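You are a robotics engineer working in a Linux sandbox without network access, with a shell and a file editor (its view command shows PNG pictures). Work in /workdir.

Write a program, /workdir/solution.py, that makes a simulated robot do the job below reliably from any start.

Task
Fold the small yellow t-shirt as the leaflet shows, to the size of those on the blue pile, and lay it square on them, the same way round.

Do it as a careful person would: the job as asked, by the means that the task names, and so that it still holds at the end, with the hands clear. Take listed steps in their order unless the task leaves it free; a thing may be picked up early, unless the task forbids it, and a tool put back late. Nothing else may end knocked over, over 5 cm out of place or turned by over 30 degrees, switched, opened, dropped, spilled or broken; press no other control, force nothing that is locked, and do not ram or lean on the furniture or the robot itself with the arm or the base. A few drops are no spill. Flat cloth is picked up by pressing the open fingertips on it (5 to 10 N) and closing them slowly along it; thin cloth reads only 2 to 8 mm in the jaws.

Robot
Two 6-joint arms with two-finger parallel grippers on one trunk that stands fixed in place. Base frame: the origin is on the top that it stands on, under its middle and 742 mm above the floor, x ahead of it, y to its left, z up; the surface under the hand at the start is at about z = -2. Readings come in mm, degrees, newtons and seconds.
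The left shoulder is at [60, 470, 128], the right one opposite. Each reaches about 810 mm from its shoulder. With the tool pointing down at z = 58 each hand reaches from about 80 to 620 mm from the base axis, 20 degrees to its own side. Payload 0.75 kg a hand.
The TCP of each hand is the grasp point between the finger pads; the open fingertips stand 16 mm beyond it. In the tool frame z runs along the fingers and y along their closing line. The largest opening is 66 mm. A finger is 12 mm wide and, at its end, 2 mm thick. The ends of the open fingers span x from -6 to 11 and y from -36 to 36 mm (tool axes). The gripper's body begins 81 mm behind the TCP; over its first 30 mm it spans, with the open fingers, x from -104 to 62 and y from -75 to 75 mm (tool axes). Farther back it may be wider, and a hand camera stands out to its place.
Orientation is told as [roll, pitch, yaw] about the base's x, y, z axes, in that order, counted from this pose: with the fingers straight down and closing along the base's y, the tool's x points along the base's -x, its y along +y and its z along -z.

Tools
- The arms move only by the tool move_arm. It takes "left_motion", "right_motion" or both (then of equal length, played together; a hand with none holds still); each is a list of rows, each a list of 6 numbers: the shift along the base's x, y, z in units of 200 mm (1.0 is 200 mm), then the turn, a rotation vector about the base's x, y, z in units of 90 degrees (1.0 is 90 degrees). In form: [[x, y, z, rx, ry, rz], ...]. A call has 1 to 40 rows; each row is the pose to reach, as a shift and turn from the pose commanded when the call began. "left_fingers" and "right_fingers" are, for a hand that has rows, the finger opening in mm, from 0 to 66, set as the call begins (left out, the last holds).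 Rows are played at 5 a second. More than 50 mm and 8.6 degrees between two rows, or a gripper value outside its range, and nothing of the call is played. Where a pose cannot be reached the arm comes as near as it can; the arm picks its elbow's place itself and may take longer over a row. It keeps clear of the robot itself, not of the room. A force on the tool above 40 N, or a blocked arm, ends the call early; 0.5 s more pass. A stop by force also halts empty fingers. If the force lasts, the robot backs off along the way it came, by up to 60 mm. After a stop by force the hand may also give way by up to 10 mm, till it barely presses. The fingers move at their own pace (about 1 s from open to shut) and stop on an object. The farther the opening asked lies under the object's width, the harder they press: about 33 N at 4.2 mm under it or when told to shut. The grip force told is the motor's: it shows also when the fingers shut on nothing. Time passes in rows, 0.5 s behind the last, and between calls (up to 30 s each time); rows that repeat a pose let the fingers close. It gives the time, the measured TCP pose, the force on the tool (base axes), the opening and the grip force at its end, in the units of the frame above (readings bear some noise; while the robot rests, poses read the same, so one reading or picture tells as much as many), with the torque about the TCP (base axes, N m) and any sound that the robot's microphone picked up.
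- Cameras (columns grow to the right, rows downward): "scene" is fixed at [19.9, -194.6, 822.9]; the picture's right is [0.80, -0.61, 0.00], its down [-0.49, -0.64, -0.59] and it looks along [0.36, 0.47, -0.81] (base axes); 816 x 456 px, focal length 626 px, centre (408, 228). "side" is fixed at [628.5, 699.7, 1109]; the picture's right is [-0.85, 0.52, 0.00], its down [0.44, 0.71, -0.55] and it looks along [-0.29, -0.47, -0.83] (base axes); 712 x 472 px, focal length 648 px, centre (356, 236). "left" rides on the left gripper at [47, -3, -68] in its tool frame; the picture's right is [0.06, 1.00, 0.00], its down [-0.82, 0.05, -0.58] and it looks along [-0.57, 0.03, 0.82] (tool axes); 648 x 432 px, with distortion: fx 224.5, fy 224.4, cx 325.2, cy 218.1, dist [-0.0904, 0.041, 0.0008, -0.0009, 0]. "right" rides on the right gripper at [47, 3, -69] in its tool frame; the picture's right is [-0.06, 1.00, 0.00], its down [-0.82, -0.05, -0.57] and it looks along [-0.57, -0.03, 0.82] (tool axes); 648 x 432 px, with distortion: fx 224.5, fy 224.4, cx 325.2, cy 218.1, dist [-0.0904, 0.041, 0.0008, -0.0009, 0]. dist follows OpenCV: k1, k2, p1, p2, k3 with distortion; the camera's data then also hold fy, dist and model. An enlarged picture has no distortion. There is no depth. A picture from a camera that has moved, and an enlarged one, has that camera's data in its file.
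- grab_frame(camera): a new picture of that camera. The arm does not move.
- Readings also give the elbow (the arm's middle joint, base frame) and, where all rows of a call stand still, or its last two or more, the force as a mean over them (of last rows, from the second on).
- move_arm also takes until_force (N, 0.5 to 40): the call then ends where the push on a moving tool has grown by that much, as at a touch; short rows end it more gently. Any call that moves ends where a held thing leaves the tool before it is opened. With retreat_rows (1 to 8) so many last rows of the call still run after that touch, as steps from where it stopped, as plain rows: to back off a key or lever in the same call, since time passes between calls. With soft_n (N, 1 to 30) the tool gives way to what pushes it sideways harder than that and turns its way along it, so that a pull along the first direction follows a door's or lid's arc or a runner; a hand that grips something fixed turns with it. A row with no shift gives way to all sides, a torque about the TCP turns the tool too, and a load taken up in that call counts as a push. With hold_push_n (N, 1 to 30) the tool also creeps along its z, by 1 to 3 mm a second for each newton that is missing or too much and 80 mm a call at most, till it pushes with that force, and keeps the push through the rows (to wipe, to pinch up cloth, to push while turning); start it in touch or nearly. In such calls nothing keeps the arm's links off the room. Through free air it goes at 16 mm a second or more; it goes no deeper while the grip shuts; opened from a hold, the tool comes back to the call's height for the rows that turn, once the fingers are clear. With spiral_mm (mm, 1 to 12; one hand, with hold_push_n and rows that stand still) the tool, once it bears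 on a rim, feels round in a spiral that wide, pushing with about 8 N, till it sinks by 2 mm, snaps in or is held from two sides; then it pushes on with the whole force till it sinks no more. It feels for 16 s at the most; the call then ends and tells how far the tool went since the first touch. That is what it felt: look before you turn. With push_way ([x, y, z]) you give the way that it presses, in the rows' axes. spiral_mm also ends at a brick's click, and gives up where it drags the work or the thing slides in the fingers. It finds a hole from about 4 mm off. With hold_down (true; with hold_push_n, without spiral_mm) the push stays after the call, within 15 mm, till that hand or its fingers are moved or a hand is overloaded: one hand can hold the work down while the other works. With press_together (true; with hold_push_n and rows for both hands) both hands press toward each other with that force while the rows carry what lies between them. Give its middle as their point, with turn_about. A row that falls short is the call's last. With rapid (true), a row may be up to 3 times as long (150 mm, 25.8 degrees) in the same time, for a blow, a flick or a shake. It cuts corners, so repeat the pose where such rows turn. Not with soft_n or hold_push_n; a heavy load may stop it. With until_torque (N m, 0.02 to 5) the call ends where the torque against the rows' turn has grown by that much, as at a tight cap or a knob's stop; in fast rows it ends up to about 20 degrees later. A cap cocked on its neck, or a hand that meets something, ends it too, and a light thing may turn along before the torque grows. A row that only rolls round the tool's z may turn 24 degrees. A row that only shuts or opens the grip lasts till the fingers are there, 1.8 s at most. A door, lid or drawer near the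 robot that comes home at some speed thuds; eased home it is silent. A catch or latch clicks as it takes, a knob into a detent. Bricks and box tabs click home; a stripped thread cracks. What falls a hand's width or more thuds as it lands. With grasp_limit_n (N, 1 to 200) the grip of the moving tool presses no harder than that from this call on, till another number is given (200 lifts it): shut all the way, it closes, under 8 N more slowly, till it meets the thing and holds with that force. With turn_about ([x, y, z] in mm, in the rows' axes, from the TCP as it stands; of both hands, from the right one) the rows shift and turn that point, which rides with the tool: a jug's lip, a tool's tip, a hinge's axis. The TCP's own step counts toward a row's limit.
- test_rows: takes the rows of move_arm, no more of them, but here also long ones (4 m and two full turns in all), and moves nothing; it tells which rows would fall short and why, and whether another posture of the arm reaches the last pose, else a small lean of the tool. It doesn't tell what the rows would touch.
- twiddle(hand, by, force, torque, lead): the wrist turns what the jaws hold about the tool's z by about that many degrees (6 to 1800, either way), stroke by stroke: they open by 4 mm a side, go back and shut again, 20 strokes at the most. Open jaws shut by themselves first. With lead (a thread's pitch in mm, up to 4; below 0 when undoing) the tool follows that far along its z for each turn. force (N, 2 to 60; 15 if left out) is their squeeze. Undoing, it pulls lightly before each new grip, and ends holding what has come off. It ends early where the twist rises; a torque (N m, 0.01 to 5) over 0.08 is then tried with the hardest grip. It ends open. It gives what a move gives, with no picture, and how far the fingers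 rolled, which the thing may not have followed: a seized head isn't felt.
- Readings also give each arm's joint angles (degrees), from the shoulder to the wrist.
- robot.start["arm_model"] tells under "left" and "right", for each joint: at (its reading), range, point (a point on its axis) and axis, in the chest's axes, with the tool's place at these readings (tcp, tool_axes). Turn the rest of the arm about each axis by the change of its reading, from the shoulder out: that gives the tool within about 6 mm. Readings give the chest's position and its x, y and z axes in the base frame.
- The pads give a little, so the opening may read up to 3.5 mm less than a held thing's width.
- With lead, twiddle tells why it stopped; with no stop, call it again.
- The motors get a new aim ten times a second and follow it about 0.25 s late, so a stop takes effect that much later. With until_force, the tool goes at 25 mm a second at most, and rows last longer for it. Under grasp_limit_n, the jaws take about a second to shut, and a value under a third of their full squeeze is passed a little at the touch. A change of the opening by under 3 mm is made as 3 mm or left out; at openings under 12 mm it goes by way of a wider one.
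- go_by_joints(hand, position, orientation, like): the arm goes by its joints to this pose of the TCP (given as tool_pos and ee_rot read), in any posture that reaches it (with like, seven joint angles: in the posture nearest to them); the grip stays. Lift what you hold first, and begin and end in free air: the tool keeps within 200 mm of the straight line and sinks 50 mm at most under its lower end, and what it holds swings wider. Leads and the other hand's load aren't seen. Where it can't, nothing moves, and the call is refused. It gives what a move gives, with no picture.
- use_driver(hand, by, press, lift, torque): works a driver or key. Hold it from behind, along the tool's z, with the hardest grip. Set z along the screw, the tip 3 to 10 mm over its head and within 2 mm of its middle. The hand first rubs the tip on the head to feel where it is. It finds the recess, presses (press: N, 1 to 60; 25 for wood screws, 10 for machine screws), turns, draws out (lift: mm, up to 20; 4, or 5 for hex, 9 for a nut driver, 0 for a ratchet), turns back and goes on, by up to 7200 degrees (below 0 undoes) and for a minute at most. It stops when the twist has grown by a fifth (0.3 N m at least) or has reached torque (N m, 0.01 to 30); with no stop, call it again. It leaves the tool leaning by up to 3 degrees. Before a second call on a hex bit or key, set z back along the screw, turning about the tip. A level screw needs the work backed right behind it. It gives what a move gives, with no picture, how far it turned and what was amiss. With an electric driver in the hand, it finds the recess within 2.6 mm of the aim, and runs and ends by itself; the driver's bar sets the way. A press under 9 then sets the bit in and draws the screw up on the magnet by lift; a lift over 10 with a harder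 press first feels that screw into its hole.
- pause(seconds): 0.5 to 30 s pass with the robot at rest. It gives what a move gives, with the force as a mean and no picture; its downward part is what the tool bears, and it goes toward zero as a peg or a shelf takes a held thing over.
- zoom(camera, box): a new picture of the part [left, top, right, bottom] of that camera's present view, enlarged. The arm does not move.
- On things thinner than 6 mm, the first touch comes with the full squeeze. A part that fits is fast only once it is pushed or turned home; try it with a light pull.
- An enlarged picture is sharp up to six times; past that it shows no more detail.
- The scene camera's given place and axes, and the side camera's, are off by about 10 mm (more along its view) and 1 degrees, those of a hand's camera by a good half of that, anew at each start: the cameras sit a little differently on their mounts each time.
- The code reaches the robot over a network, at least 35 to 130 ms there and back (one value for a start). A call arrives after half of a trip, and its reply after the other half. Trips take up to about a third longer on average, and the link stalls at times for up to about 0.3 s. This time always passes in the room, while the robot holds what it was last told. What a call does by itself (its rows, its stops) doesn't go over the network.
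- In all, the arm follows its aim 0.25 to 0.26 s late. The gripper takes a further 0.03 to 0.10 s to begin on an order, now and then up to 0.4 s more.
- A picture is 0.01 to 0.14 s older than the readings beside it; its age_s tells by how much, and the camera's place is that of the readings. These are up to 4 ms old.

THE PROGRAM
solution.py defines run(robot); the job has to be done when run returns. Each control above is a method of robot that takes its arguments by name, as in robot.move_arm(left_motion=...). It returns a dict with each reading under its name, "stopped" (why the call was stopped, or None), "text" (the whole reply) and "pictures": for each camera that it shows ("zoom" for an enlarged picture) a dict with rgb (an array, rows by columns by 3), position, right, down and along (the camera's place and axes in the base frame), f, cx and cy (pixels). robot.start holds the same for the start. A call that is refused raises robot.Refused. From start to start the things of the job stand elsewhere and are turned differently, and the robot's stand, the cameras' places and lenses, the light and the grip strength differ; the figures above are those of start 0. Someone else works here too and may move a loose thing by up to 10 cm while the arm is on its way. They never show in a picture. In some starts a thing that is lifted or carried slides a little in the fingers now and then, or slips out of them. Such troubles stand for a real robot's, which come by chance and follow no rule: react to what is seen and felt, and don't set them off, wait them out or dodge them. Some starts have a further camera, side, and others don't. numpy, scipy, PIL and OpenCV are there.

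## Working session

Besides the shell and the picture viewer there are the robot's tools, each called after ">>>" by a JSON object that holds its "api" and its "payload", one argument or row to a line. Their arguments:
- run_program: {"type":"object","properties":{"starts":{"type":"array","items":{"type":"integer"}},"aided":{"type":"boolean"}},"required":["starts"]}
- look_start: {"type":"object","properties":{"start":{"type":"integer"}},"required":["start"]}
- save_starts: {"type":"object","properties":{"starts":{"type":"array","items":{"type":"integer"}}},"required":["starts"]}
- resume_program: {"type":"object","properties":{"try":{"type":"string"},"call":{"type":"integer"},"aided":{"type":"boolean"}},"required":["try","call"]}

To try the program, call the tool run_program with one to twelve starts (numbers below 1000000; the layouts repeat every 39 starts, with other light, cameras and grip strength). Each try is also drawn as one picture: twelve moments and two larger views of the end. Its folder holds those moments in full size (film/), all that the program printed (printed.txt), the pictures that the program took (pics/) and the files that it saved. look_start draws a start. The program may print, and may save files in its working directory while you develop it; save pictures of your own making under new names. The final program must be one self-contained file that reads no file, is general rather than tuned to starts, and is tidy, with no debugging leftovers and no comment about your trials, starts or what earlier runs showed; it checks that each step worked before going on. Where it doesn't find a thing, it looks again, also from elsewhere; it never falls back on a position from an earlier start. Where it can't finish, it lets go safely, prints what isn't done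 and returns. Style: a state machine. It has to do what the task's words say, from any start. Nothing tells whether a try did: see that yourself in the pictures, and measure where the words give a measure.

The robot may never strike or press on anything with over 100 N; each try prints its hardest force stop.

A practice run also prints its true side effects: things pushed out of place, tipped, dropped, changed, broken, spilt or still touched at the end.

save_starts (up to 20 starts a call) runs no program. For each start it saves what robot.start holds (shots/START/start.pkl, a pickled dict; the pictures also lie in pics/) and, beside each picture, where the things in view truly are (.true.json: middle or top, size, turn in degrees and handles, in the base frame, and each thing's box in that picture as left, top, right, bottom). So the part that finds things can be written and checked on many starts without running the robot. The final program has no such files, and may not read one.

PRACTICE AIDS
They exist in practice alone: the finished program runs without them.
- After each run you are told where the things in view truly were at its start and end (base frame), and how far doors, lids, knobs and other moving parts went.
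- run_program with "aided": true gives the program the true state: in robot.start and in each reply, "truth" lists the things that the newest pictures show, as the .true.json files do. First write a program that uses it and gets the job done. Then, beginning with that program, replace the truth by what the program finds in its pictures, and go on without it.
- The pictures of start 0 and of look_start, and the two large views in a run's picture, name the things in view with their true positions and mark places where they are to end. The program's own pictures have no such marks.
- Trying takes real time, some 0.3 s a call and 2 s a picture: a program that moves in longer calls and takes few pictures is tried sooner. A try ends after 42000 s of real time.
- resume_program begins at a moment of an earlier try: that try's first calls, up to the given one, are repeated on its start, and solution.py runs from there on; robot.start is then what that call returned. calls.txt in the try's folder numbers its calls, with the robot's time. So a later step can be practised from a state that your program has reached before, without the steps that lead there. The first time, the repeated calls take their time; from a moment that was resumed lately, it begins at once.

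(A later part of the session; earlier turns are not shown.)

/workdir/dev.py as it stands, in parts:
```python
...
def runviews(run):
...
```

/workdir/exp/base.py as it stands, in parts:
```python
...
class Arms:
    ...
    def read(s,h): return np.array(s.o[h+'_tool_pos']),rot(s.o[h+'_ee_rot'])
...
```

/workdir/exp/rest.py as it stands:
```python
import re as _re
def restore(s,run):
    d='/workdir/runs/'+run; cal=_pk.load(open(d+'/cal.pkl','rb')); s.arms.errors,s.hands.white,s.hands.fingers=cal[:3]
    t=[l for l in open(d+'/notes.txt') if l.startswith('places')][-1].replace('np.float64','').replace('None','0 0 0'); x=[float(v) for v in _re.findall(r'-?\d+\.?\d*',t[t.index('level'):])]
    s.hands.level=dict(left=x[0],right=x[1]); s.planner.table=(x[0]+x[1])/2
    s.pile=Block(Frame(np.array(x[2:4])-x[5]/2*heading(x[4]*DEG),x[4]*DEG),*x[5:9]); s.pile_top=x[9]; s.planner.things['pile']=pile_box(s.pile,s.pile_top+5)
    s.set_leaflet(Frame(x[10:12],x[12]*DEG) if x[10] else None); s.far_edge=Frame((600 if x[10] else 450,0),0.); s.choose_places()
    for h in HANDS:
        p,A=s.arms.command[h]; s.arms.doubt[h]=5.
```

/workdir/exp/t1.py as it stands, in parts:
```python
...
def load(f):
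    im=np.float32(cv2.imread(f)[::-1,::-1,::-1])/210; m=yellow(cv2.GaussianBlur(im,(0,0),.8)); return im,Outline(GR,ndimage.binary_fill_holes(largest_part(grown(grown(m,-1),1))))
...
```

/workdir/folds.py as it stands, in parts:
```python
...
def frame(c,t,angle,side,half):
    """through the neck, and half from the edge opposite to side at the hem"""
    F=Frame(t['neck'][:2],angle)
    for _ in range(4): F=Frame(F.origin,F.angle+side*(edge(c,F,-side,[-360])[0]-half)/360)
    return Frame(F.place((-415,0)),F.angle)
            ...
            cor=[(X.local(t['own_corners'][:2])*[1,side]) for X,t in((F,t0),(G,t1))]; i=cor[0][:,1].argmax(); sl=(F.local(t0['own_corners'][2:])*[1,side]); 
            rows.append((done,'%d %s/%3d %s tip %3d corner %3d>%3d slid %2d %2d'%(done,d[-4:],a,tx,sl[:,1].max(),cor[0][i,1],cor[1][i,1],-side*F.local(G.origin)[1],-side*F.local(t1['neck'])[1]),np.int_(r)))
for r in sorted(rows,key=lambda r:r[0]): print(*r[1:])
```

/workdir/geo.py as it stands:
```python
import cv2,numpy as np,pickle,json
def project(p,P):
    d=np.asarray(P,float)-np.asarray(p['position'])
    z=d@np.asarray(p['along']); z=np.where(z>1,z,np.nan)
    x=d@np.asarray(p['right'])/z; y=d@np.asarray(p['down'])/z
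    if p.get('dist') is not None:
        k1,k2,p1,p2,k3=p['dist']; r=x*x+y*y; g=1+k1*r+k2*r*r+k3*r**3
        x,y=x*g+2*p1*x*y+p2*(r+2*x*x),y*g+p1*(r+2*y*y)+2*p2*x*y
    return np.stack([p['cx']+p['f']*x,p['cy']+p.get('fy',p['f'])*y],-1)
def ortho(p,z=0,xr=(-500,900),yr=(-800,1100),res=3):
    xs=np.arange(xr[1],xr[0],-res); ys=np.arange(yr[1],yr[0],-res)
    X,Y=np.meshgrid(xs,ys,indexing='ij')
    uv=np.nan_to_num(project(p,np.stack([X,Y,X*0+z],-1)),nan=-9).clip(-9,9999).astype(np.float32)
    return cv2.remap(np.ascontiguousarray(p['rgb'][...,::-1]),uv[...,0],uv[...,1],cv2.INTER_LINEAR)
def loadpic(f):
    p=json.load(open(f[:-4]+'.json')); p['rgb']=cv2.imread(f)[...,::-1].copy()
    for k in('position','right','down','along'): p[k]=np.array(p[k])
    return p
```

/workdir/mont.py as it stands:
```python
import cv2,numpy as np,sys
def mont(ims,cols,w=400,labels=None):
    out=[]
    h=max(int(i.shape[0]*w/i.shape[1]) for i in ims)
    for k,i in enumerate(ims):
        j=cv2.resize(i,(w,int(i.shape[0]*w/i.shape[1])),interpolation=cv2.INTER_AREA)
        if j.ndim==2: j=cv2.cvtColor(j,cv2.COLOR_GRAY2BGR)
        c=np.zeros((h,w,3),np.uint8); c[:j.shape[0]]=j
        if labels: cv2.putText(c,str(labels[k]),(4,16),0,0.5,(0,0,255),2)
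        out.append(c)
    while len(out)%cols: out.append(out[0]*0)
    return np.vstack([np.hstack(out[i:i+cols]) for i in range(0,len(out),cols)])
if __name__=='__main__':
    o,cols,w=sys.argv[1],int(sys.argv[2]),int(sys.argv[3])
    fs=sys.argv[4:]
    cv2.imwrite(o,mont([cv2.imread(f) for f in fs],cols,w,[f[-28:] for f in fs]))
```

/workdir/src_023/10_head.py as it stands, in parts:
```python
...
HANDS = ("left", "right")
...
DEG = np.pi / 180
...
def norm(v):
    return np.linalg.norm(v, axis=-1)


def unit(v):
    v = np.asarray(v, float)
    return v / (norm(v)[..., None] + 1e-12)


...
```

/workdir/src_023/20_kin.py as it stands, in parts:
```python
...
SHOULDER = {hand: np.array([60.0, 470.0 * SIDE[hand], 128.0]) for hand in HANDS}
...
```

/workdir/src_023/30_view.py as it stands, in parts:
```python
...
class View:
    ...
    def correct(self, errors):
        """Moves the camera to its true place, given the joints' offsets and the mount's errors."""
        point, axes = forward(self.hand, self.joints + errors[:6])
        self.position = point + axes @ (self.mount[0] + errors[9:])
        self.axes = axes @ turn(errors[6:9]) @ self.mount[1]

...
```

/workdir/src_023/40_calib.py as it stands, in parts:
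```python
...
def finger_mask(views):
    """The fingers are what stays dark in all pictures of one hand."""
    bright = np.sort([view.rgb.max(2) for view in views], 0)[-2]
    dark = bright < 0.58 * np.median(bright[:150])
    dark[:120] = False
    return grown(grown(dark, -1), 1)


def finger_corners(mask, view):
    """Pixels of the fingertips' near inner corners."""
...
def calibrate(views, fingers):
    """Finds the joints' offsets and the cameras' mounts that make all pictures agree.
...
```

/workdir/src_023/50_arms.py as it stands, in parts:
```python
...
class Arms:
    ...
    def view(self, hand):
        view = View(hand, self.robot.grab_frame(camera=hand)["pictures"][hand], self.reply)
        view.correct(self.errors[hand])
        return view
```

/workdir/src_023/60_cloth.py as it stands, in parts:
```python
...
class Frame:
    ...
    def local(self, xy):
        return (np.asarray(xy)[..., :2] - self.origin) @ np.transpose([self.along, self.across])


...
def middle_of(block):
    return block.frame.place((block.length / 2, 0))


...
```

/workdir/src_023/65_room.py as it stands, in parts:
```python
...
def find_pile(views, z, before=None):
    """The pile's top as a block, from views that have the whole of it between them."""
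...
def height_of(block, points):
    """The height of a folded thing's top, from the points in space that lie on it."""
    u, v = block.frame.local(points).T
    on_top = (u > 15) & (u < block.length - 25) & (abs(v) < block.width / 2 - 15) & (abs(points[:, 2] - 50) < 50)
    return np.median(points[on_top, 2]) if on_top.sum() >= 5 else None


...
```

```bash
cd /workdir && cat exp/off.py dev.py | head -60; python3 - <<'E'
import cv2,numpy as np
ims=[]
for s,n,h in [(1404,220,'right'),(1422,249,'right'),(1422,408,'right'),(1428,250,'right'),(1430,220,'right'),(1438,198,'left')]:
    im=cv2.imread(f'runs/023_start{s}/c{n}_{h}.png')[0:240,170:480]; im=cv2.resize(im,None,fx=1.6,fy=1.6,interpolation=cv2.INTER_CUBIC); cv2.putText(im,f'{s}/{n}',(2,14),0,.5,(0,0,255),1); ims.append(im)
cv2.imwrite('v/a.png',np.vstack([np.hstack(ims[:3]),np.hstack(ims[3:])]))
E
```

```text
exec(open('/workdir/dev.py').read())
import pickle as _pk,glob,os
note=print
exec(open('/workdir/exp/par.py').read()); exec(open('/workdir/exp/rest.py').read())
class RB:
    start=_pk.load(open('/workdir/shots/0/start.pkl','rb')); Refused=KeyError
def job(run,s):
    j=Par(RB); restore(j,f'{run}_start{s}'); j.dir=f'/workdir/runs/{run}_start{s}'; return j
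_V={}
class _J: leaflet=None
def see(j,n):
    t,im=_pk.load(open(f'{j.dir}/o{n:03d}.pkl','rb')); im=np.float32(im)
    if j.dir not in _V: _V[j.dir]=runviews(j.dir)[0]
    V=_V[j.dir]; vs=[V[k] for k in (n-1,n) if k in V]+[V[k] for k in (n-4,n-3) if n-4 in V and n-3 in V]
    m=Job.shirt_in(_J,vs,3)[0]; j.sight=Sight(Outline(MAP,m),im,[]); j.truth=t; return j.sight.cloth
def verbose(j):
    P=j.planner; op=P.plan; og=P.gaps; G=[]
    P.gaps=lambda *a:(G.append(og(*a)),G[-1])[1]
    def plan(ways,*a):
        G.clear()
        try: r=op(ways,*a); print('  ok',round(r[1],2),G and G[0].round()); return r
        except NoWay as e: print('  NOWAY',e,G and G[0].round(),{h:w[0].point.round() for h,w in ways.items()}); j.ways=ways; raise
    P.plan=plan
class Done(Exception): pass
def stop(*a,**k): raise Done()
import glob,pickle,json,sys,time
for _f in sorted(glob.glob('/workdir/src/[0-9]*.py')): exec(compile(open(_f).read(),_f,'exec'))
from geo import loadpic
from mont import mont
np.set_printoptions(precision=1,suppress=True,linewidth=220)
def oldviews(run):
    L=pickle.load(open(run+'/log.pkl','rb')); fs=sorted(f for f in glob.glob(run+'/pics/*.png') if '/000' not in f); V=[];k=0
    for l in L:
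        if l[0]=='move': o=l[1]
        elif l[0]=='pic':
            k+=1
            if l[1] in HANDS: V.append(View(l[1],loadpic(fs[k-1]),o))
    return V
def runviews(run):
    "all hand views of a run: {call number: View}, calibration, truth"
    L=pickle.load(open(run+'/log.pkl','rb')); cal=pickle.load(open(run+'/cal.pkl','rb')); V={}
    for n,(name,kw,o) in enumerate(L,1):
        if name=='move_arm': last=o
        elif name=='grab_frame' and kw['camera'] in HANDS:
            h=kw['camera']; v=View(h,{**o['pictures'][h],'rgb':cv2.imread(f'{run}/c{n:03d}_{h}.png')[...,::-1]},last); v.correct(cal[0][h]); v.clear=~grown(cal[2][h],4); v.white=cal[1][h]; V[n]=v
    from tr import truth
    return V,cal,truth(int(run.split('start')[-1].split('_')[0])%39)
```

View /workdir/v/a.png

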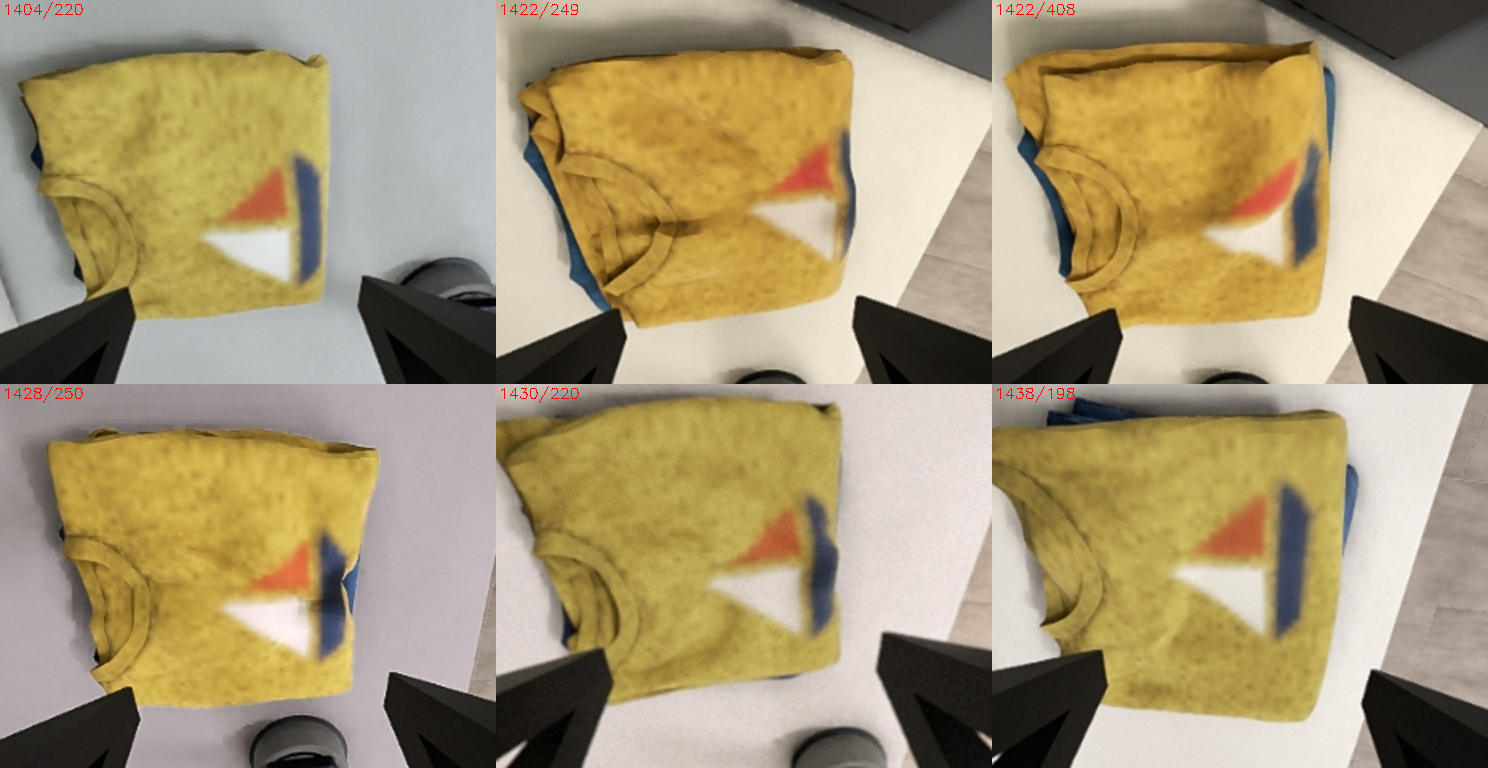

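```bash
cd /workdir && python3 folds.py 022 023 2>&1 | cut -c1-200
```

```text
1 1366/122 L( 15 141 j-13)>( 13  57 j-13 z19) w2.6 R(320 187 j  0)>(333  27 j  1 z18) w4.8 tip 191 corner 149> 21 slid -18 -9 [79 80 79 81 85]
1 1367/ 94 L( 23 139 j  0)>( 19  62 j  1 z17) w2.4 R(327 235 j 30)>(341  -5 j 30 z 9) w2.4 tip 233 corner 148> 15 slid -9 -13 [65 84 87 85 89]
1 1369/104 L( 13 148 j-14)>( 10  62 j-14 z19) w2.3 R(328 215 j-45)>(337   8 j-44 z11) w2.6 tip 230 corner 158> 11 slid -25  2 [70 75 76 79 86]
1 1370/132 L( 15 140 j-14)>( 14  60 j-13 z20) w4.1 R(319 191 j  1)>(334  34 j 16 z16) w3.7 tip 194 corner 122> 19 slid -14 -3 [ 88  92  92  97 103]
1 1371/ 83 L( 16 150 j-15)>( 12  60 j-15 z16) w3.5 R(319 190 j  0)>(330  26 j  0 z14) w3.5 tip 175 corner 141> 12 slid -19 -9 [77 80 83 84 86]
1 1372/122 L( 14 140 j  2)>( 15  54 j  2 z19) w3.1 R(286 211 j 18)>(308  23 j 18 z16) w3.6 tip 239 corner 146>  8 slid -15 -7 [73 75 82 89 95]
1 1376/121 L(  9 152 j-11)>( 12  54 j-11 z26) w1.9 R(326 221 j  2)>(346  24 j  2 z14) w1.9 tip 233 corner 156> 11 slid -30 -3 [ 80  72  74  90 103]
1 1377/160 L( 34 153 j -3)>( 26  55 j -3 z19) w2.2 R(340 190 j 11)>(338 -10 j 25 z11) w2.9 tip 176 corner 152> 18 slid -12 12 [85 86 83 78 71]
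1 1385/122 L( 14 146 j-14)>( 11  55 j-13 z22) w3.2 R(315 208 j  0)>(328  12 j 15 z10) w3.0 tip 220 corner 155> 34 slid -15 -10 [83 85 84 85 88]
1 1388/120 R( 37 153 j -2)>( 29  63 j 12 z18) w2.3 L(310 217 j -1)>(313  -6 j -1 z15) w2.6 tip 225 corner 169> 39 slid -5 -10 [98 92 92 88 88]
1 1395/122 L( 15 150 j-16)>(  8  62 j-16 z14) w4.6 R(321 215 j-16)>(325  -7 j-31 z16) w2.3 tip 232 corner 151> 25 slid -18 -13 [78 82 76 76 77]
1 1404/108 L( 31 154 j -2)>( 23  57 j -2 z17) w2.3 R(336 196 j -2)>(341  21 j -2 z15) w3.2 tip 204 corner 157> 47 slid -12  0 [ 96  96  98 102 107]
1 1406/136 L( 25 141 j  1)>( 24  52 j  1 z18) w2.9 R(329 212 j 31)>(343  23 j 31 z13) w4.6 tip 223 corner 139>  6 slid -17 -20 [66 63 68 71 74]
1 1413/ 97 L( 24 140 j  1)>( 22  58 j-13 z18) w3.5 R(326 238 j 31)>(342   0 j 31 z12) w4.9 tip 244 corner 153> 19 slid -8 -18 [75 75 74 70 68]
1 1414/109 L( 12 147 j  0)>(  7  55 j  1 z18) w2.8 R(323 187 j  0)>(335  37 j  0 z16) w3.1 tip 188 corner 145>  9 slid -17 -1 [ 79  88  95  99 103]
1 1420/117 L( 19 140 j  1)>( 18  54 j  2 z16) w2.6 R(323 231 j 32)>(340  13 j 31 z10) w3.2 tip 246 corner 149>  4 slid -19  6 [71 69 70 68 66]
1 1422/ 95 L( 16 138 j  1)>( 14  57 j  1 z17) w2.6 R(310 195 j  1)>(324  17 j  1 z16) w2.5 tip 201 corner 134> 28 slid -10 -3 [84 85 85 86 86]
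1 1422/302 L( 12 111 j  0)>(  8  57 j  0 z17) w4.2 R(322 182 j  0)>(332  43 j  0 z15) w3.2 tip 163 corner 109> 35 slid -2 -9 [78 78 80 85 85]
1 1426/111 L( 16 146 j  1)>( 14  59 j  0 z21) w2.2 R(321 187 j  1)>(334  30 j  1 z12) w4.5 tip 190 corner 153> 20 slid -15 -6 [78 81 83 86 92]
1 1428/126 L( 24 142 j  1)>( 21  60 j  1 z14) w2.3 R(329 179 j  0)>(341  40 j  0 z15) w3.5 tip 154 corner 134> 49 slid -13 -8 [86 89 86 87 91]
1 1430/105 L( 23 147 j  2)>( 22  56 j  2 z21) w2.5 R(336 192 j  1)>(353  22 j 16 z13) w3.1 tip 176 corner 146> 21 slid -14 -5 [81 82 82 85 88]
1 1435/120 L( 21 152 j -1)>( 13  62 j -1 z19) w2.6 R(270 198 j 13)>(275  22 j 13 z13) w2.6 tip 220 corner 138> 39 slid -7 -4 [99 97 92 95 97]
1 1438/ 95 L( 38 142 j -3)>( 29  65 j 11 z19) w2.4 R(347 183 j 11)>(348  28 j 11 z12) w4.0 tip 163 corner 144> 38 slid -13 -19 [76 75 72 68 63]
2 1366/149 R( 15 151 j-31)>( 10  63 j-30 z16) w2.9 L(308 235 j  0)>(319  -4 j  0 z15) w3.2 tip 249 corner 151> 33 slid -8 -14 [62 81 83 88 92]
2 1367/126 L( 39 159 j-45)>( 36  49 j-30 z19) w2.7 R(340 234 j  0)>(351  -2 j  0 z15) w1.8 tip 245 corner 159>  2 slid -14 -16 [73 74 81 87 92]
2 1369/129 L( 20 158 j -2)>( 14  85 j -2 z20) w2.3 R(310 248 j-62)>(306  -7 j-62 z10) w3.5 tip 244 corner 160> 12 slid -38 28 [76 78 80 76 71]
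2 1370/163 R( 24 146 j-46)>( 16  66 j-45 z11) w3.7 L(305 230 j -2)>(306 -16 j -2 z15) w2.2 tip 246 corner 165> 95 slid  0 -21 [90 85 84 83 84]
2 1371/108 L( 30 143 j -2)>( 24  77 j -2 z13) w2.4 R(282 215 j-31)>(282  -3 j-46 z12) w2.2 tip 211 corner 152> 61 slid -18 -5 [99 88 85 82 81]
2 1372/146 L( 26 147 j -3)>( 17  83 j -3 z17) w3.6 R(320 215 j-66)>(313 -14 j-65 z13) w3.9 tip 249 corner 171> 45 slid -17 -8 [87 72 63 55 49]
2 1376/146 L( 37 168 j -5)>( 25  83 j -5 z18) w3.3 R(332 236 j-51)>(314 -16 j-51 z13) w2.6 tip 253 corner 184> 37 slid -12 26 [97 96 89 76 65]
2 1377/184 L( 15 136 j  1)>( 14  66 j  1 z16) w2.5 R(307 241 j-58)>(325  -1 j-58 z 7) w2.5 tip 248 corner 149> 29 slid -23 35 [85 86 86 80 75]
2 1385/147 R( 23 159 j-46)>( 17  59 j-45 z13) w2.8 L(325 235 j  0)>(334   0 j  0 z13) w3.7 tip 251 corner 158> 52 slid -13 -15 [58 66 80 87 94]
2 1388/144 R( 19 144 j-28)>( 17  52 j-28 z11) w3.0 L(315 239 j  1)>(332  -1 j  1 z14) w4.2 tip 246 corner 147> 38 slid -3 -17 [ 57  80  91  96 102]
2 1395/154 L( 15 148 j  0)>( 11  67 j  0 z16) w2.3 R(300 236 j-45)>(310   6 j-44 z10) w3.8 tip 246 corner 164>-10 slid -22 12 [65 70 70 68 63]
2 1404/134 L( 24 133 j -1)>( 17  49 j -1 z17) w3.5 R(318 163 j-61)>(326  65 j-62 z13) w3.0 tip 210 corner 142> 33 slid -12 -4 [ 71  73  72 130  71]
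2 1406/162 L( 38 155 j-31)>( 33  83 j-30 z23) w2.8 R(316 222 j -1)>(322  18 j -1 z13) w3.5 tip 226 corner 153> 76 slid -9 -14 [ 85  90  94  97 101]
2 1413/129 L( 34 136 j-57)>( 35  59 j-72 z17) w2.9 R(304 196 j  2)>(320  37 j  3 z14) w2.3 tip 212 corner 127> 82 slid 11 -10 [ 78  81 100 103 119]
2 1414/130 L( 19 155 j -4)>(  9  62 j -3 z16) w2.2 R(311 233 j-64)>(306  25 j-64 z14) w3.9 tip 247 corner 162> 39 slid -16  4 [97 91 83 77 75]
2 1420/147 L( 32 155 j-45)>( 27  67 j-30 z16) w2.9 R(311 217 j  0)>(319  20 j  0 z14) w3.5 tip 229 corner 166> 66 slid -5 24 [ 74  88  98 103 110]
2 1422/126 L( 14 144 j -2)>(  7  50 j -1 z15) w2.6 R(282 209 j-46)>(287  36 j-46 z16) w3.2 tip 199 corner 163> 18 slid -11 -3 [85 85 85 85 90]
2 1422/333 L( 26 149 j -2)>( 18  54 j -2 z17) w2.7 R(312 230 j-61)>(313  30 j-61 z16) w2.9 tip 240 corner 157> 25 slid -11 -2 [93 88 89 87 84]
2 1426/141 L( 24 146 j -2)>( 17  59 j -2 z15) w2.1 R(261 189 j-32)>(267  33 j-32 z 6) w3.0 tip 133 corner 143> 25 slid -16  0 [86 83 77 79 81]
2 1428/157 L( 25 153 j -1)>( 20  49 j -1 z14) w2.0 R(317 235 j-60)>(322  29 j-60 z17) w3.1 tip 250 corner 155> 27 slid -13  0 [89 87 85 84 84]
2 1430/134 L( 29 143 j -2)>( 22  61 j -2 z18) w2.5 R(312 238 j-60)>(315  17 j-60 z11) w4.5 tip 245 corner 142> 27 slid -18 28 [86 90 84 77 70]
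2 1435/151 L( 17 127 j  0)>( 15  46 j  0 z17) w2.6 R(293 192 j-59)>(303  63 j-59 z 5) w4.3 tip 175 corner 152> 29 slid -7 -19 [84 86 85 85 90]
2 1438/127 L( 18 145 j-57)>( 19  61 j-72 z21) w3.7 R(302 233 j  2)>(321  22 j  2 z15) w2.6 tip 242 corner 160> 79 slid -4 -5 [ 67  94 102 109 117]
```

```bash
cd /workdir && grep -n -A22 "def fold_over" src_022/80_job.py; grep -n -A18 "def let_uncurl" src_022/70_hands.py; grep -n "SIDE_FOLD, HEM" src_022/80_job.py; W=300 python3 ov.py 023 6 1406/136,152 1413/97,115 1420/117,134 1438/95,114 1414/109,122 1404/108,124
```

```text
488:    def fold_over(self, options, way, fold):
489-        """Folds the cloth that way by the first of these sets of moves, from where to where, that is in reach."""
490-        hands = self.hands
491-        paths, moves = first_possible(lambda moves: self.plan_fold(moves, way, fold), options)
492-        self.pinch(paths, fold.opening)
493-        arcs = {}
494-        for hand, (start, end) in moves.items():
495-            miss = hands.tips(hand)[:2] - start
496-            arcs[hand] = self.arc(hand, start + miss, end + miss - 2 * (miss @ way) * way, fold, hands.ridge(hand))
497-        hands.go(hands.plan_on(arcs), step=35)
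498-        hands.settle({hand: stops[-1].point for hand, stops in arcs.items()})
499-        self.snap2()
500-        hands.let_uncurl(paths, fold.release, way)
501-
502-    def draw(self, now, goal, low, high):
503-        """Draws what lies between these corners of a frame to the goal, pressed at two places of its leading edge."""
504-        middle = (low + high) / 2
505-        way = unit(now.local(goal.place(middle)) - middle)
506-        rim = along_polyline([low, (high[0], low[1]), high, (low[0], high[1]), low], 4)
507-        ahead, aside = (rim - middle) @ way, (rim - middle) @ normal(way)
508-        frames = [Frame(x[:2], x[2]) for x in np.linspace(
509-            [*now.place(middle), now.angle], [*goal.place(middle), now.angle + wrap(goal.angle - now.angle)], 4)]
510-
170:    def let_uncurl(self, hands, opening, away):
171-        """Opens with one finger going up and the other away, so that the doubled edge can spring straight."""
172-        self.holding -= set(hands)
173-        self.nudge(dict.fromkeys(hands, 0), 16)
174-        paths = {}
175-        for hand in hands:
176-            now, jaws = self.arms.joints(hand), self.jaws_toward(hand, away)
177-            wanted = min(10, self.planner.clearance(hand, body(hand, now, opening)) - 1)
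178-            for room in (1, 0.5, 0.25, 0):
179-                paths[hand] = [shifted(hand, now, at_height(room * (part * jaws[:2] + on * away), part * abs(jaws[2]) + rise))
180-                               for part, on, rise in np.multiply(UNCURLING, [opening, 1, 1])]
181-                if self.planner.clearance(hand, body(hand, np.array(paths[hand]), opening)).min() > wanted:
182-                    break
183-        if self.arms.play(paths, opening):
184-            self.nudge(dict.fromkeys(hands, 50 * UP))
185-
186-    def middle(self):
187-        return (self.tips("left") + self.tips("right"))[:2] / 2
188-
```

View /workdir/v/a.png

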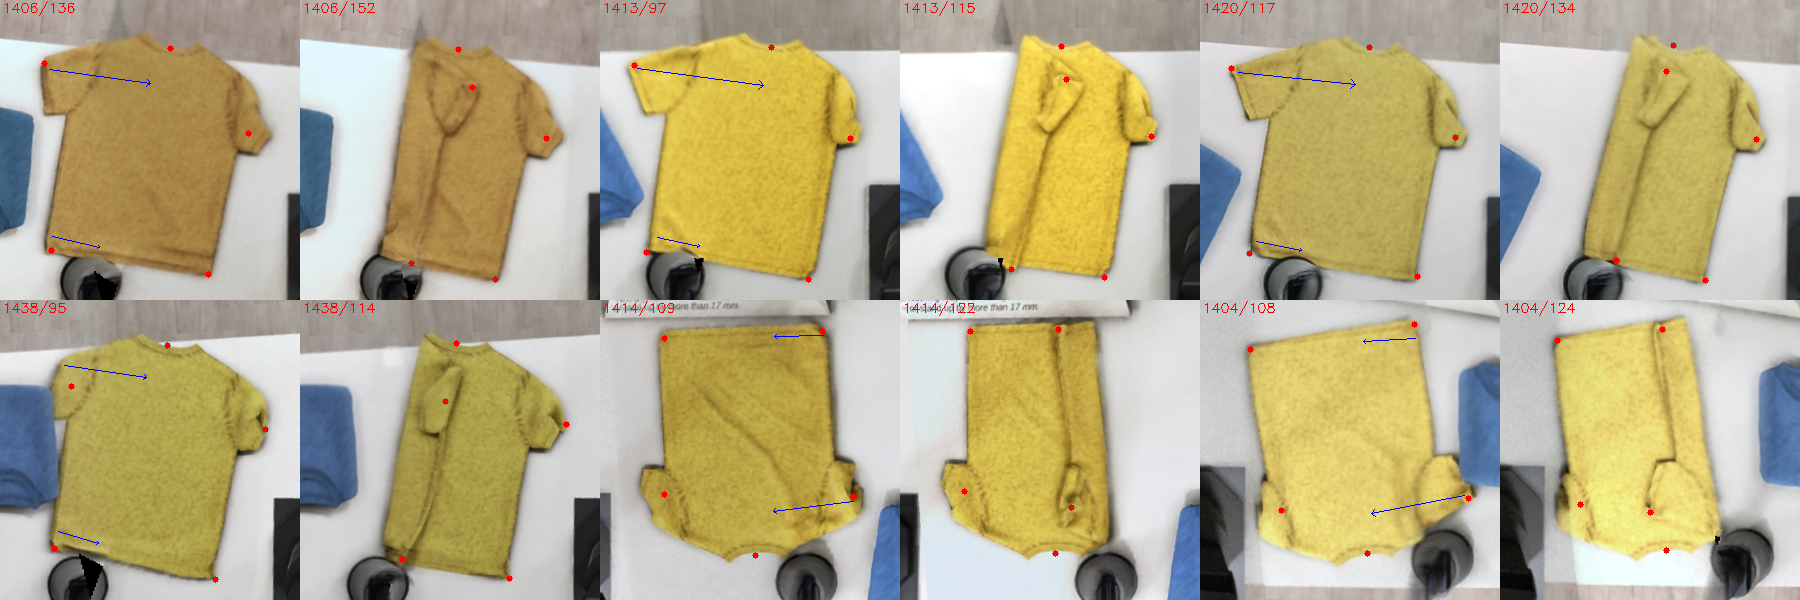

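```bash
cd /workdir && python3 - <<'E'
s=open('folds.py').read()
s=s.replace("            rows.append((done,","""            D.append(dict(run=run,s=d[-4:],done=done,mir=F.along[0]>0,r=r,slid=(-side*F.local(G.origin)[1],-side*F.local(t1['neck'])[1]),H=[dict(h=i,g=F.local(P[0][i][0])*[1,side],l=F.local(P[-1][i][0])*[1,side],j=jaw(P[0][i][1]),z=P[-1][i][0][2]-P[0][i][0][2],reach=norm(P[0][i][0][:2]-SHOULDER[HANDS[i]][:2]),tow=-side*F.across@unit(SHOULDER[HANDS[i]][:2]-P[0][i][0][:2]),lean=-side*F.across@P[-1][i][1][:2,2],lean0=-side*F.across@P[0][i][1][:2,2],l1=F.local(P[1][i][0])*[1,side],z1=P[1][i][0][2]-P[0][i][0][2],w=w[i]) for i in o]))
            rows.append((done,""").replace("rows=[]","rows=[]; D=[]")+"pickle.dump(D,open('/tmp/folds.pkl','wb'))\n"
open('folds.py','w').write(s)
E
python3 folds.py 021 022 023 >/tmp/folds.txt 2>&1; cat > exp/f2.py <<'E'
import pickle,numpy as np
np.set_printoptions(precision=2,suppress=True,linewidth=200)
D=pickle.load(open('/tmp/folds.pkl','rb')); print(len(D))
F=dict(g=lambda d,k:d['H'][k]['g'][1]-(146,215)[k],l=lambda d,k:d['H'][k]['l'][1]-(58,15)[k],u=lambda d,k:d['H'][k]['g'][0]-(20,320)[k],sl=lambda d,k:np.sin(np.radians(d['H'][k]['j']))**2,tow=lambda d,k:d['H'][k]['tow'],reach=lambda d,k:d['H'][k]['reach']/100-4.5,lean=lambda d,k:d['H'][k]['lean'],sec=lambda d,k:d['done']-1,mir=lambda d,k:1.*d['mir'],z1=lambda d,k:d['H'][k]['z1']-15,w=lambda d,k:d['H'][k]['w']-3,ms=lambda d,k:d['mir']*(2*d['done']-3),l2=lambda d,k:d['H'][1-k]['l'][1]+d['H'][1-k]['g'][1]-215,gl=lambda d,k:d['H'][k]['l'][1]+d['H'][k]['g'][1]-(204,230)[k])
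import itertools
for k,y in((1,np.array([d['r'][4] for d in D])),(0,np.array([d['r'][0] for d in D]))):
    R=[]
    for n in (1,2,3,4):
        for c in itertools.combinations(F,n):
            X=np.array([[1]+[F[f](d,k) for f in c] for d in D]); b=np.linalg.lstsq(X,y,rcond=None)[0]; h=np.diag(X@np.linalg.pinv(X)); R.append((n,np.sqrt(np.mean(((y-X@b)/(1-h))**2)),c,b))
    print('sd',y.std())
    for n in (1,2,3,4):
        for r in sorted([r for r in R if r[0]==n],key=lambda r:r[1])[:4]: print(k,round(r[1],1),*r[2:])
E
python3 exp/f2.py
```

```text
66
sd 16.907842760433116
1 14.2 ('reach',) [88.79 -6.2 ]
1 14.6 ('tow',) [ 84.19 -10.19]
1 14.6 ('sl',) [ 92.37 -32.3 ]
1 14.9 ('l',) [85.49  0.33]
1 10.3 ('sl', 'gl') [ 97.35 -42.45   0.48]
1 10.7 ('tow', 'gl') [ 86.57 -13.09   0.46]
1 10.8 ('reach', 'gl') [91.84 -7.22  0.42]
1 11.2 ('l', 'reach') [88.38  0.33 -6.14]
1 9.2 ('g', 'reach', 'gl') [90.84 -0.24 -6.94  0.56]
1 9.2 ('g', 'l', 'reach') [90.84  0.32  0.56 -6.94]
1 9.2 ('l', 'reach', 'gl') [90.84  0.24 -6.94  0.32]
1 9.3 ('sl', 'ms', 'gl') [ 96.32 -38.76  10.86   0.43]
1 8.2 ('g', 'reach', 'w', 'gl') [92.01 -0.25 -6.78 -5.01  0.57]
1 8.2 ('g', 'l', 'reach', 'w') [92.01  0.32  0.57 -6.78 -5.01]
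1 8.2 ('l', 'reach', 'w', 'gl') [92.01  0.25 -6.78 -5.01  0.32]
1 8.6 ('l', 'sl', 'ms', 'gl') [ 94.98   0.16 -35.3   10.58   0.35]
sd 10.016412907364632
0 9.8 ('l',) [79.6  0.3]
0 9.8 ('gl',) [79.51  0.2 ]
0 9.9 ('mir',) [81.23 -6.69]
0 9.9 ('u',) [78.82  0.32]
0 8.9 ('u', 'mir') [ 80.59   0.54 -11.6 ]
0 9.4 ('l', 'mir') [81.12  0.32 -7.22]
0 9.5 ('mir', 'gl') [80.97 -6.89  0.2 ]
0 9.6 ('sl', 'ms') [ 82.39 -25.56  10.59]
0 8.9 ('u', 'sec', 'mir') [ 82.43   0.62  -3.87 -12.3 ]
0 8.9 ('u', 'mir', 'ms') [ 80.62   0.52 -11.39   2.64]
0 8.9 ('l', 'u', 'mir') [ 80.66   0.16   0.44 -10.95]
0 8.9 ('u', 'sl', 'ms') [ 81.8    0.45 -33.64  11.5 ]
0 8.6 ('u', 'sec', 'mir', 'ms') [ 83.6    0.62  -6.2  -12.31   5.47]
0 8.6 ('u', 'sec', 'mir', 'l2') [ 82.61   0.82  -6.54 -15.68   0.14]
0 8.7 ('l', 'u', 'sec', 'mir') [ 82.97   0.22   0.5   -4.82 -11.62]
0 8.8 ('l', 'u', 'sl', 'ms') [ 82.01   0.21   0.34 -33.75  10.79]
```

```bash
cd /workdir && cat >> exp/f2.py <<'E'
print()
for idx in (2,3,4):
  y=np.array([d['r'][idx] for d in D])
  for c in (('g','l','reach','w'),('g','l','reach','w','sl'),('g','l','reach','w','sl','ms'),('g','l','reach','w','sl','u'),('g','l','reach','w','sl','lean'),('g','l','reach','w','sl','sec')):
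    k=1; X=np.array([[1]+[F[f](d,k) for f in c] for d in D]); ok=(X[:,2]<35)&(X[:,1]>-42); X=X[ok]; b=np.linalg.lstsq(X,y[ok],rcond=None)[0]; h=np.diag(X@np.linalg.pinv(X)); e=y[ok]-X@b
    G=np.array([2*d['mir']+d['done']-1 for d in D])[ok]
    print(idx,ok.sum(),round(np.sqrt(np.mean((e/(1-h))**2)),1),c,b,'res by group',np.array([e[G==g].mean() for g in range(4)]))
E
python3 exp/f2.py | tail -18
```

```text
2 58 7.7 ('g', 'l', 'reach', 'w') [86.34  0.16  0.28 -2.81 -3.07] res by group [ 0.3   0.44 -4.66  2.36]
2 58 7.9 ('g', 'l', 'reach', 'w', 'sl') [86.34  0.16  0.28 -2.81 -3.07  0.04] res by group [ 0.3   0.44 -4.65  2.36]
2 58 7.5 ('g', 'l', 'reach', 'w', 'sl', 'ms') [86.81  0.16  0.24 -0.42 -1.83 -9.82  7.23] res by group [ 0.9   0.02 -1.51 -1.51]
2 58 8.0 ('g', 'l', 'reach', 'w', 'sl', 'u') [86.13  0.16  0.27 -2.9  -2.86 -0.14 -0.06] res by group [ 0.34  0.1  -3.9   2.48]
2 58 8.1 ('g', 'l', 'reach', 'w', 'sl', 'lean') [86.11  0.15  0.27 -2.86 -3.06 -0.23 -1.22] res by group [ 0.43  0.38 -4.65  2.1 ]
2 58 8.0 ('g', 'l', 'reach', 'w', 'sl', 'sec') [85.29  0.13  0.27 -2.35 -3.04 -3.65  3.14] res by group [ 1.09 -0.4  -3.59  1.19]
3 58 6.5 ('g', 'l', 'reach', 'w') [88.28  0.2   0.37 -4.63 -3.56] res by group [ 0.51  0.24 -3.42  1.01]
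3 58 6.6 ('g', 'l', 'reach', 'w', 'sl') [89.23  0.23  0.38 -3.82 -3.58 -6.15] res by group [ 0.57  0.61 -4.7   0.98]
3 58 6.4 ('g', 'l', 'reach', 'w', 'sl', 'ms') [ 89.61   0.23   0.35  -1.87  -2.57 -14.14   5.86] res by group [ 1.06  0.28 -2.16 -2.16]
3 58 6.5 ('g', 'l', 'reach', 'w', 'sl', 'u') [88.89  0.22  0.37 -3.96 -3.22 -6.46 -0.09] res by group [ 0.65  0.05 -3.46  1.17]
3 58 6.8 ('g', 'l', 'reach', 'w', 'sl', 'lean') [89.54  0.24  0.39 -3.76 -3.59 -5.78  1.65] res by group [ 0.39  0.69 -4.69  1.34]
3 58 6.7 ('g', 'l', 'reach', 'w', 'sl', 'sec') [88.43  0.2   0.38 -3.46 -3.55 -8.98  2.41] res by group [ 1.18 -0.03 -3.89  0.08]
4 58 7.3 ('g', 'l', 'reach', 'w') [91.33  0.24  0.49 -6.54 -4.31] res by group [ 0.21  0.12 -2.31  1.26]
4 58 7.4 ('g', 'l', 'reach', 'w', 'sl') [92.75  0.29  0.5  -5.34 -4.34 -9.14] res by group [ 0.3   0.67 -4.23  1.22]
4 58 7.2 ('g', 'l', 'reach', 'w', 'sl', 'ms') [ 93.11   0.28   0.47  -3.48  -3.37 -16.8    5.62] res by group [ 0.77  0.35 -1.79 -1.79]
4 58 7.1 ('g', 'l', 'reach', 'w', 'sl', 'u') [92.28  0.28  0.48 -5.54 -3.85 -9.56 -0.13] res by group [ 0.41 -0.1  -2.52  1.48]
4 58 7.6 ('g', 'l', 'reach', 'w', 'sl', 'lean') [92.87  0.29  0.5  -5.32 -4.34 -8.99  0.67] res by group [ 0.23  0.7  -4.22  1.37]
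4 58 7.4 ('g', 'l', 'reach', 'w', 'sl', 'sec') [ 91.83   0.26   0.49  -4.93  -4.31 -12.39   2.77] res by group [ 1.   -0.06 -3.3   0.19]
```

```bash
cd /workdir && sed -n '/^#223/,/^#240/p' runs/023_start1406/notes.txt | cut -c1-260; tail -5 runs/023_start1406/notes.txt | cut -c1-200; ls runs/023_start1406/film; python3 - <<'E'
exec(open('dev.py').read())
V,cal,t=runviews('runs/023_start1406')
for vs in ([V[k] for k in sorted(V) if k<=24],[V[k] for k in sorted(V) if 24<k<=50]):
    fingers={h:finger_mask([v for v in vs if v.hand==h]) for h in HANDS}
    for v in vs: v.correct(np.zeros(12))
    e,P=calibrate(vs,fingers)
    for v in vs: v.correct(e[v.hand])
    p=find_pile(vs,30.); print(len(P),p and (middle_of(p),p[1:]),p and height_of(p,P),{h:(e[h][:9]-cal[0][h][:9])/DEG for h in HANDS})
    if p:
        u,v=p.frame.local(P).T; print(P[(u>-5)&(u<p.length+5)&(abs(v)<p.width/2+5)][:,2])
E
```

```text
#223 pic right
  stereo right 55
#224 296.2s/2043 rows 10 l:[167 285  82] F[ 1.  -0.4  1.5] w35.8/0 r:[ 280 -418  259] F[ 0.3  0.4 -1.4] w65.9/0 
#225 297.6s/2060 rows 4 l:[170 283  44] F[-0.9 -0.5  3.6] w35.8/0 
#226 298.4s/2074 rows 1 l:[171 283  42] F[-0.5  1.  11.7] w35.6/0 
#227 300.3s/2108 rows 1 l:[173 284  42] F[2.  0.3 7. ] w3.8/33 
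#228 308.1s/2211 rows 36 l:[ 18 353  70] F[ 0.2 -1.1  0.6] w3.5/34 
   !! left hand out of reach, approached as far as the arm can: row 36 (row 36: the arm would meet the robot's body; short by 31.0 mm and 8.0 degrees)
TROUBLE take_off the left hand did not get there 
#229 309.4s/2232 rows 1 r:[ 280 -419  259] F[ 0.2 -0.6  0.2] w29.9/0 
#230 310.4s/2250 rows 2 r:[ 278 -417  328] F[-2.  -1.3 -2.2] w29.9/0 
#231 311.6s/2269 rows 3 r:[ 282 -417  264] F[1.8 0.7 1.5] w29.9/0 
#232 319.6s/2392 rows 33 l:[ 22 357  60] F[ 0.3 -2.6  1.8] w3.4/34 
   !! left hand out of reach, approached as far as the arm can: row 33 (row 33: the arm would meet the robot's body; short by 23.0 mm and 5.0 degrees)
#233 320.7s/2410 rows 1 l:[ 22 358  59] F[0.5 0.4 1.5] w30.4/0 
#234 322.0s/2429 rows 3 l:[ 23 360 121] F[-1.5  0.3 -1.8] w30.4/0 
#235 324.6s/2467 rows 10 l:[211 225 340] F[-2.   2.1 -3. ] w66.0/0 r:[ 282 -418  262] F[2.2 1.2 2.3] w65.9/0 
#236 pic left
#237 325.9s/2486 rows 3 l:[226 251 375] F[-1.1  0.8 -2.7] w66.0/0 r:[ 231 -250  381] F[-0.7 -2.  -3.7] w65.9/0 
#238 pic left
#239 pic right
#240 327.6s/2510 rows 4 l:[286 231 326] F[ 1.5 -2.4  3.4] w66.0/0 r:[ 291 -225  326] F[1.9 2.6 2.2] w65.9/0 
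#540 pic right
TROUBLE assess the pile is not found 
#541 541.3s/4379 rows 1 l:[215 177 285] F[1.  0.  0.4] w30.0/0 r:[ 216 -173  287] F[-0.1 -1.   0.3] w29.9/0 
#542 542.3s/4386 rows 2 l:[213 181 344] F[-1.2  2.6 -3.6] w30.0/0 r:[ 215 -174  348] F[-0.2 -2.6 -2.3] w29.9/0 
#543 544.7s/4400 rows 9 l:[274 417 262] F[ 2.2 -1.3  2.3] w66.0/0 r:[ 280 -420  261] F[2.1 0.3 2.3] w65.9/0 
00_0s.png
01_31s.png
02_62s.png
03_86s.png
04_112s.png
05_143s.png
06_189s.png
07_236s.png
08_296s.png
09_356s.png
10_441s.png
11_545s.png
1136 (array([202.7, 208.7]), (np.float64(232.2804120662297), np.float64(170.93393575739307), np.float64(4.732230964755871), np.float64(4.322781655675115))) None {'left': array([  0.1,   2.5,  -1. ,  -0.4,   0.4,  11.2,  -0.5,  -0.2, -12.4]), 'right': array([ 0.6, -0.5, -0.1,  0. ,  0.3,  0. ,  0. , -0.1, -0. ])}
[  30.2   28.5   54.   153.2 -179.8 -163.2    0.3   13.7   40.6   36.3  -69.4  -79.7  -82.6  -67.6  -75.   -81.4  -69.2  -67.9  -88.9  -72.7  -84.   -77.1  -79.5]
1176 (array([205.1, 209.8]), (np.float64(223.76456586362787), np.float64(173.2528268393669), np.float64(5.042487244345054), np.float64(5.798692347420683))) 37.705077600806135 {'left': array([  0.5,   1.6,  -0.2,  -0.5,   0.4,  11.3,  -0.5,  -0.1, -12.3]), 'right': array([ 0.8, -0.8,  0.2,  0.1,  0.2,  0.3,  0.1,  0. , -0.3])}
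[  49.2   46.9  -71.1  -71.   -72.7  -65.9  -76.5  -68.   -64.3  -72.6  -68.5  -61.4  -60.   -47.9  -64.8  -52.1  -64.1  -60.   -58.   -58.   147.4  145.   152.3  148.5  148.5 -150.8 -163.5 -172.4 -176.9 -157.8 -185.6
 -176.1  114.1 -166.8 -175.9 -163.5 -164.1 -162.1  113.4 -180.  -175.6 -157.1 -187.6 -164.4 -153.2 -153.7 -149.2 -157.8 -136.1 -147.3   24.2   -3.6   -5.7   31.7   37.7  -73.5  -69.7  -69.   -76.8]
```

```bash
cd /workdir && python3 - <<'E'
exec(open('dev.py').read())
V,cal,t=runviews('runs/023_start1406'); print({h:(cal[0][h][:9]/DEG,cal[0][h][9:]) for h in HANDS})
ims=[]
for lo in (0,26,52):
    vs=[V[k] for k in sorted(V) if lo<k<=lo+24 and V[k].hand=='left']
    m=finger_mask(vs); c=finger_corners(m,vs[-1]); print(len(vs),c)
    b=np.sort([view.rgb.max(2) for view in vs], 0)[-2]; x=np.dstack([b,b,np.where(m,200,b)]).astype(np.uint8)
    for p in c: cv2.circle(x,tuple(map(int,p)),4,(0,255,0),1)
    ims.append(x)
cv2.imwrite('v/a.png',cv2.resize(np.vstack([np.hstack(ims),np.hstack([V[k].rgb[...,::-1] for k in (2,8,23)])]),None,fx=.7,fy=.7,interpolation=cv2.INTER_AREA))
for d in sorted(glob.glob('runs/0[12]*/cal.pkl')):
    e=pickle.load(open(d,'rb'))[0]
    try:
        if max(abs(e[h][6:9]).max() for h in HANDS)>1.5*DEG: print(d,[(e[h][:9]/DEG,e[h][9:]) for h in HANDS])
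    except Exception as x: pass
E
```

```text
{'left': (array([-1. ,  0.1,  0.2,  2.4, -2. , -3.8, -0.6,  0.1, -0. ]), array([-0.7, 12.3, -3.5])), 'right': (array([-0.6, -0.2,  0.5,  0.4, -0.4, -1.6,  0.4, -1. ,  0.3]), array([-2.5,  1.5,  6.2]))}
8 [[312.3 119.7]
 [375.2 173.5]]
8 [[310.8 119.5]
 [375.2 173.5]]
8 [[216.8 166.5]
 [375.2 173.5]]
runs/021_start1332/cal.pkl [(array([ 1. , -1.9,  0.7, -2.2, -0.6, -0.8, -0.4,  0.4, -0.2]), array([ 0.3,  2.4, -0.4])), (array([  0.3,   1.2,  -0.3,  -1.9,  -1.1,   8.9,  -2.1,   1.4, -13.3]), array([ -9.1, -27.7, -38.3]))]
```

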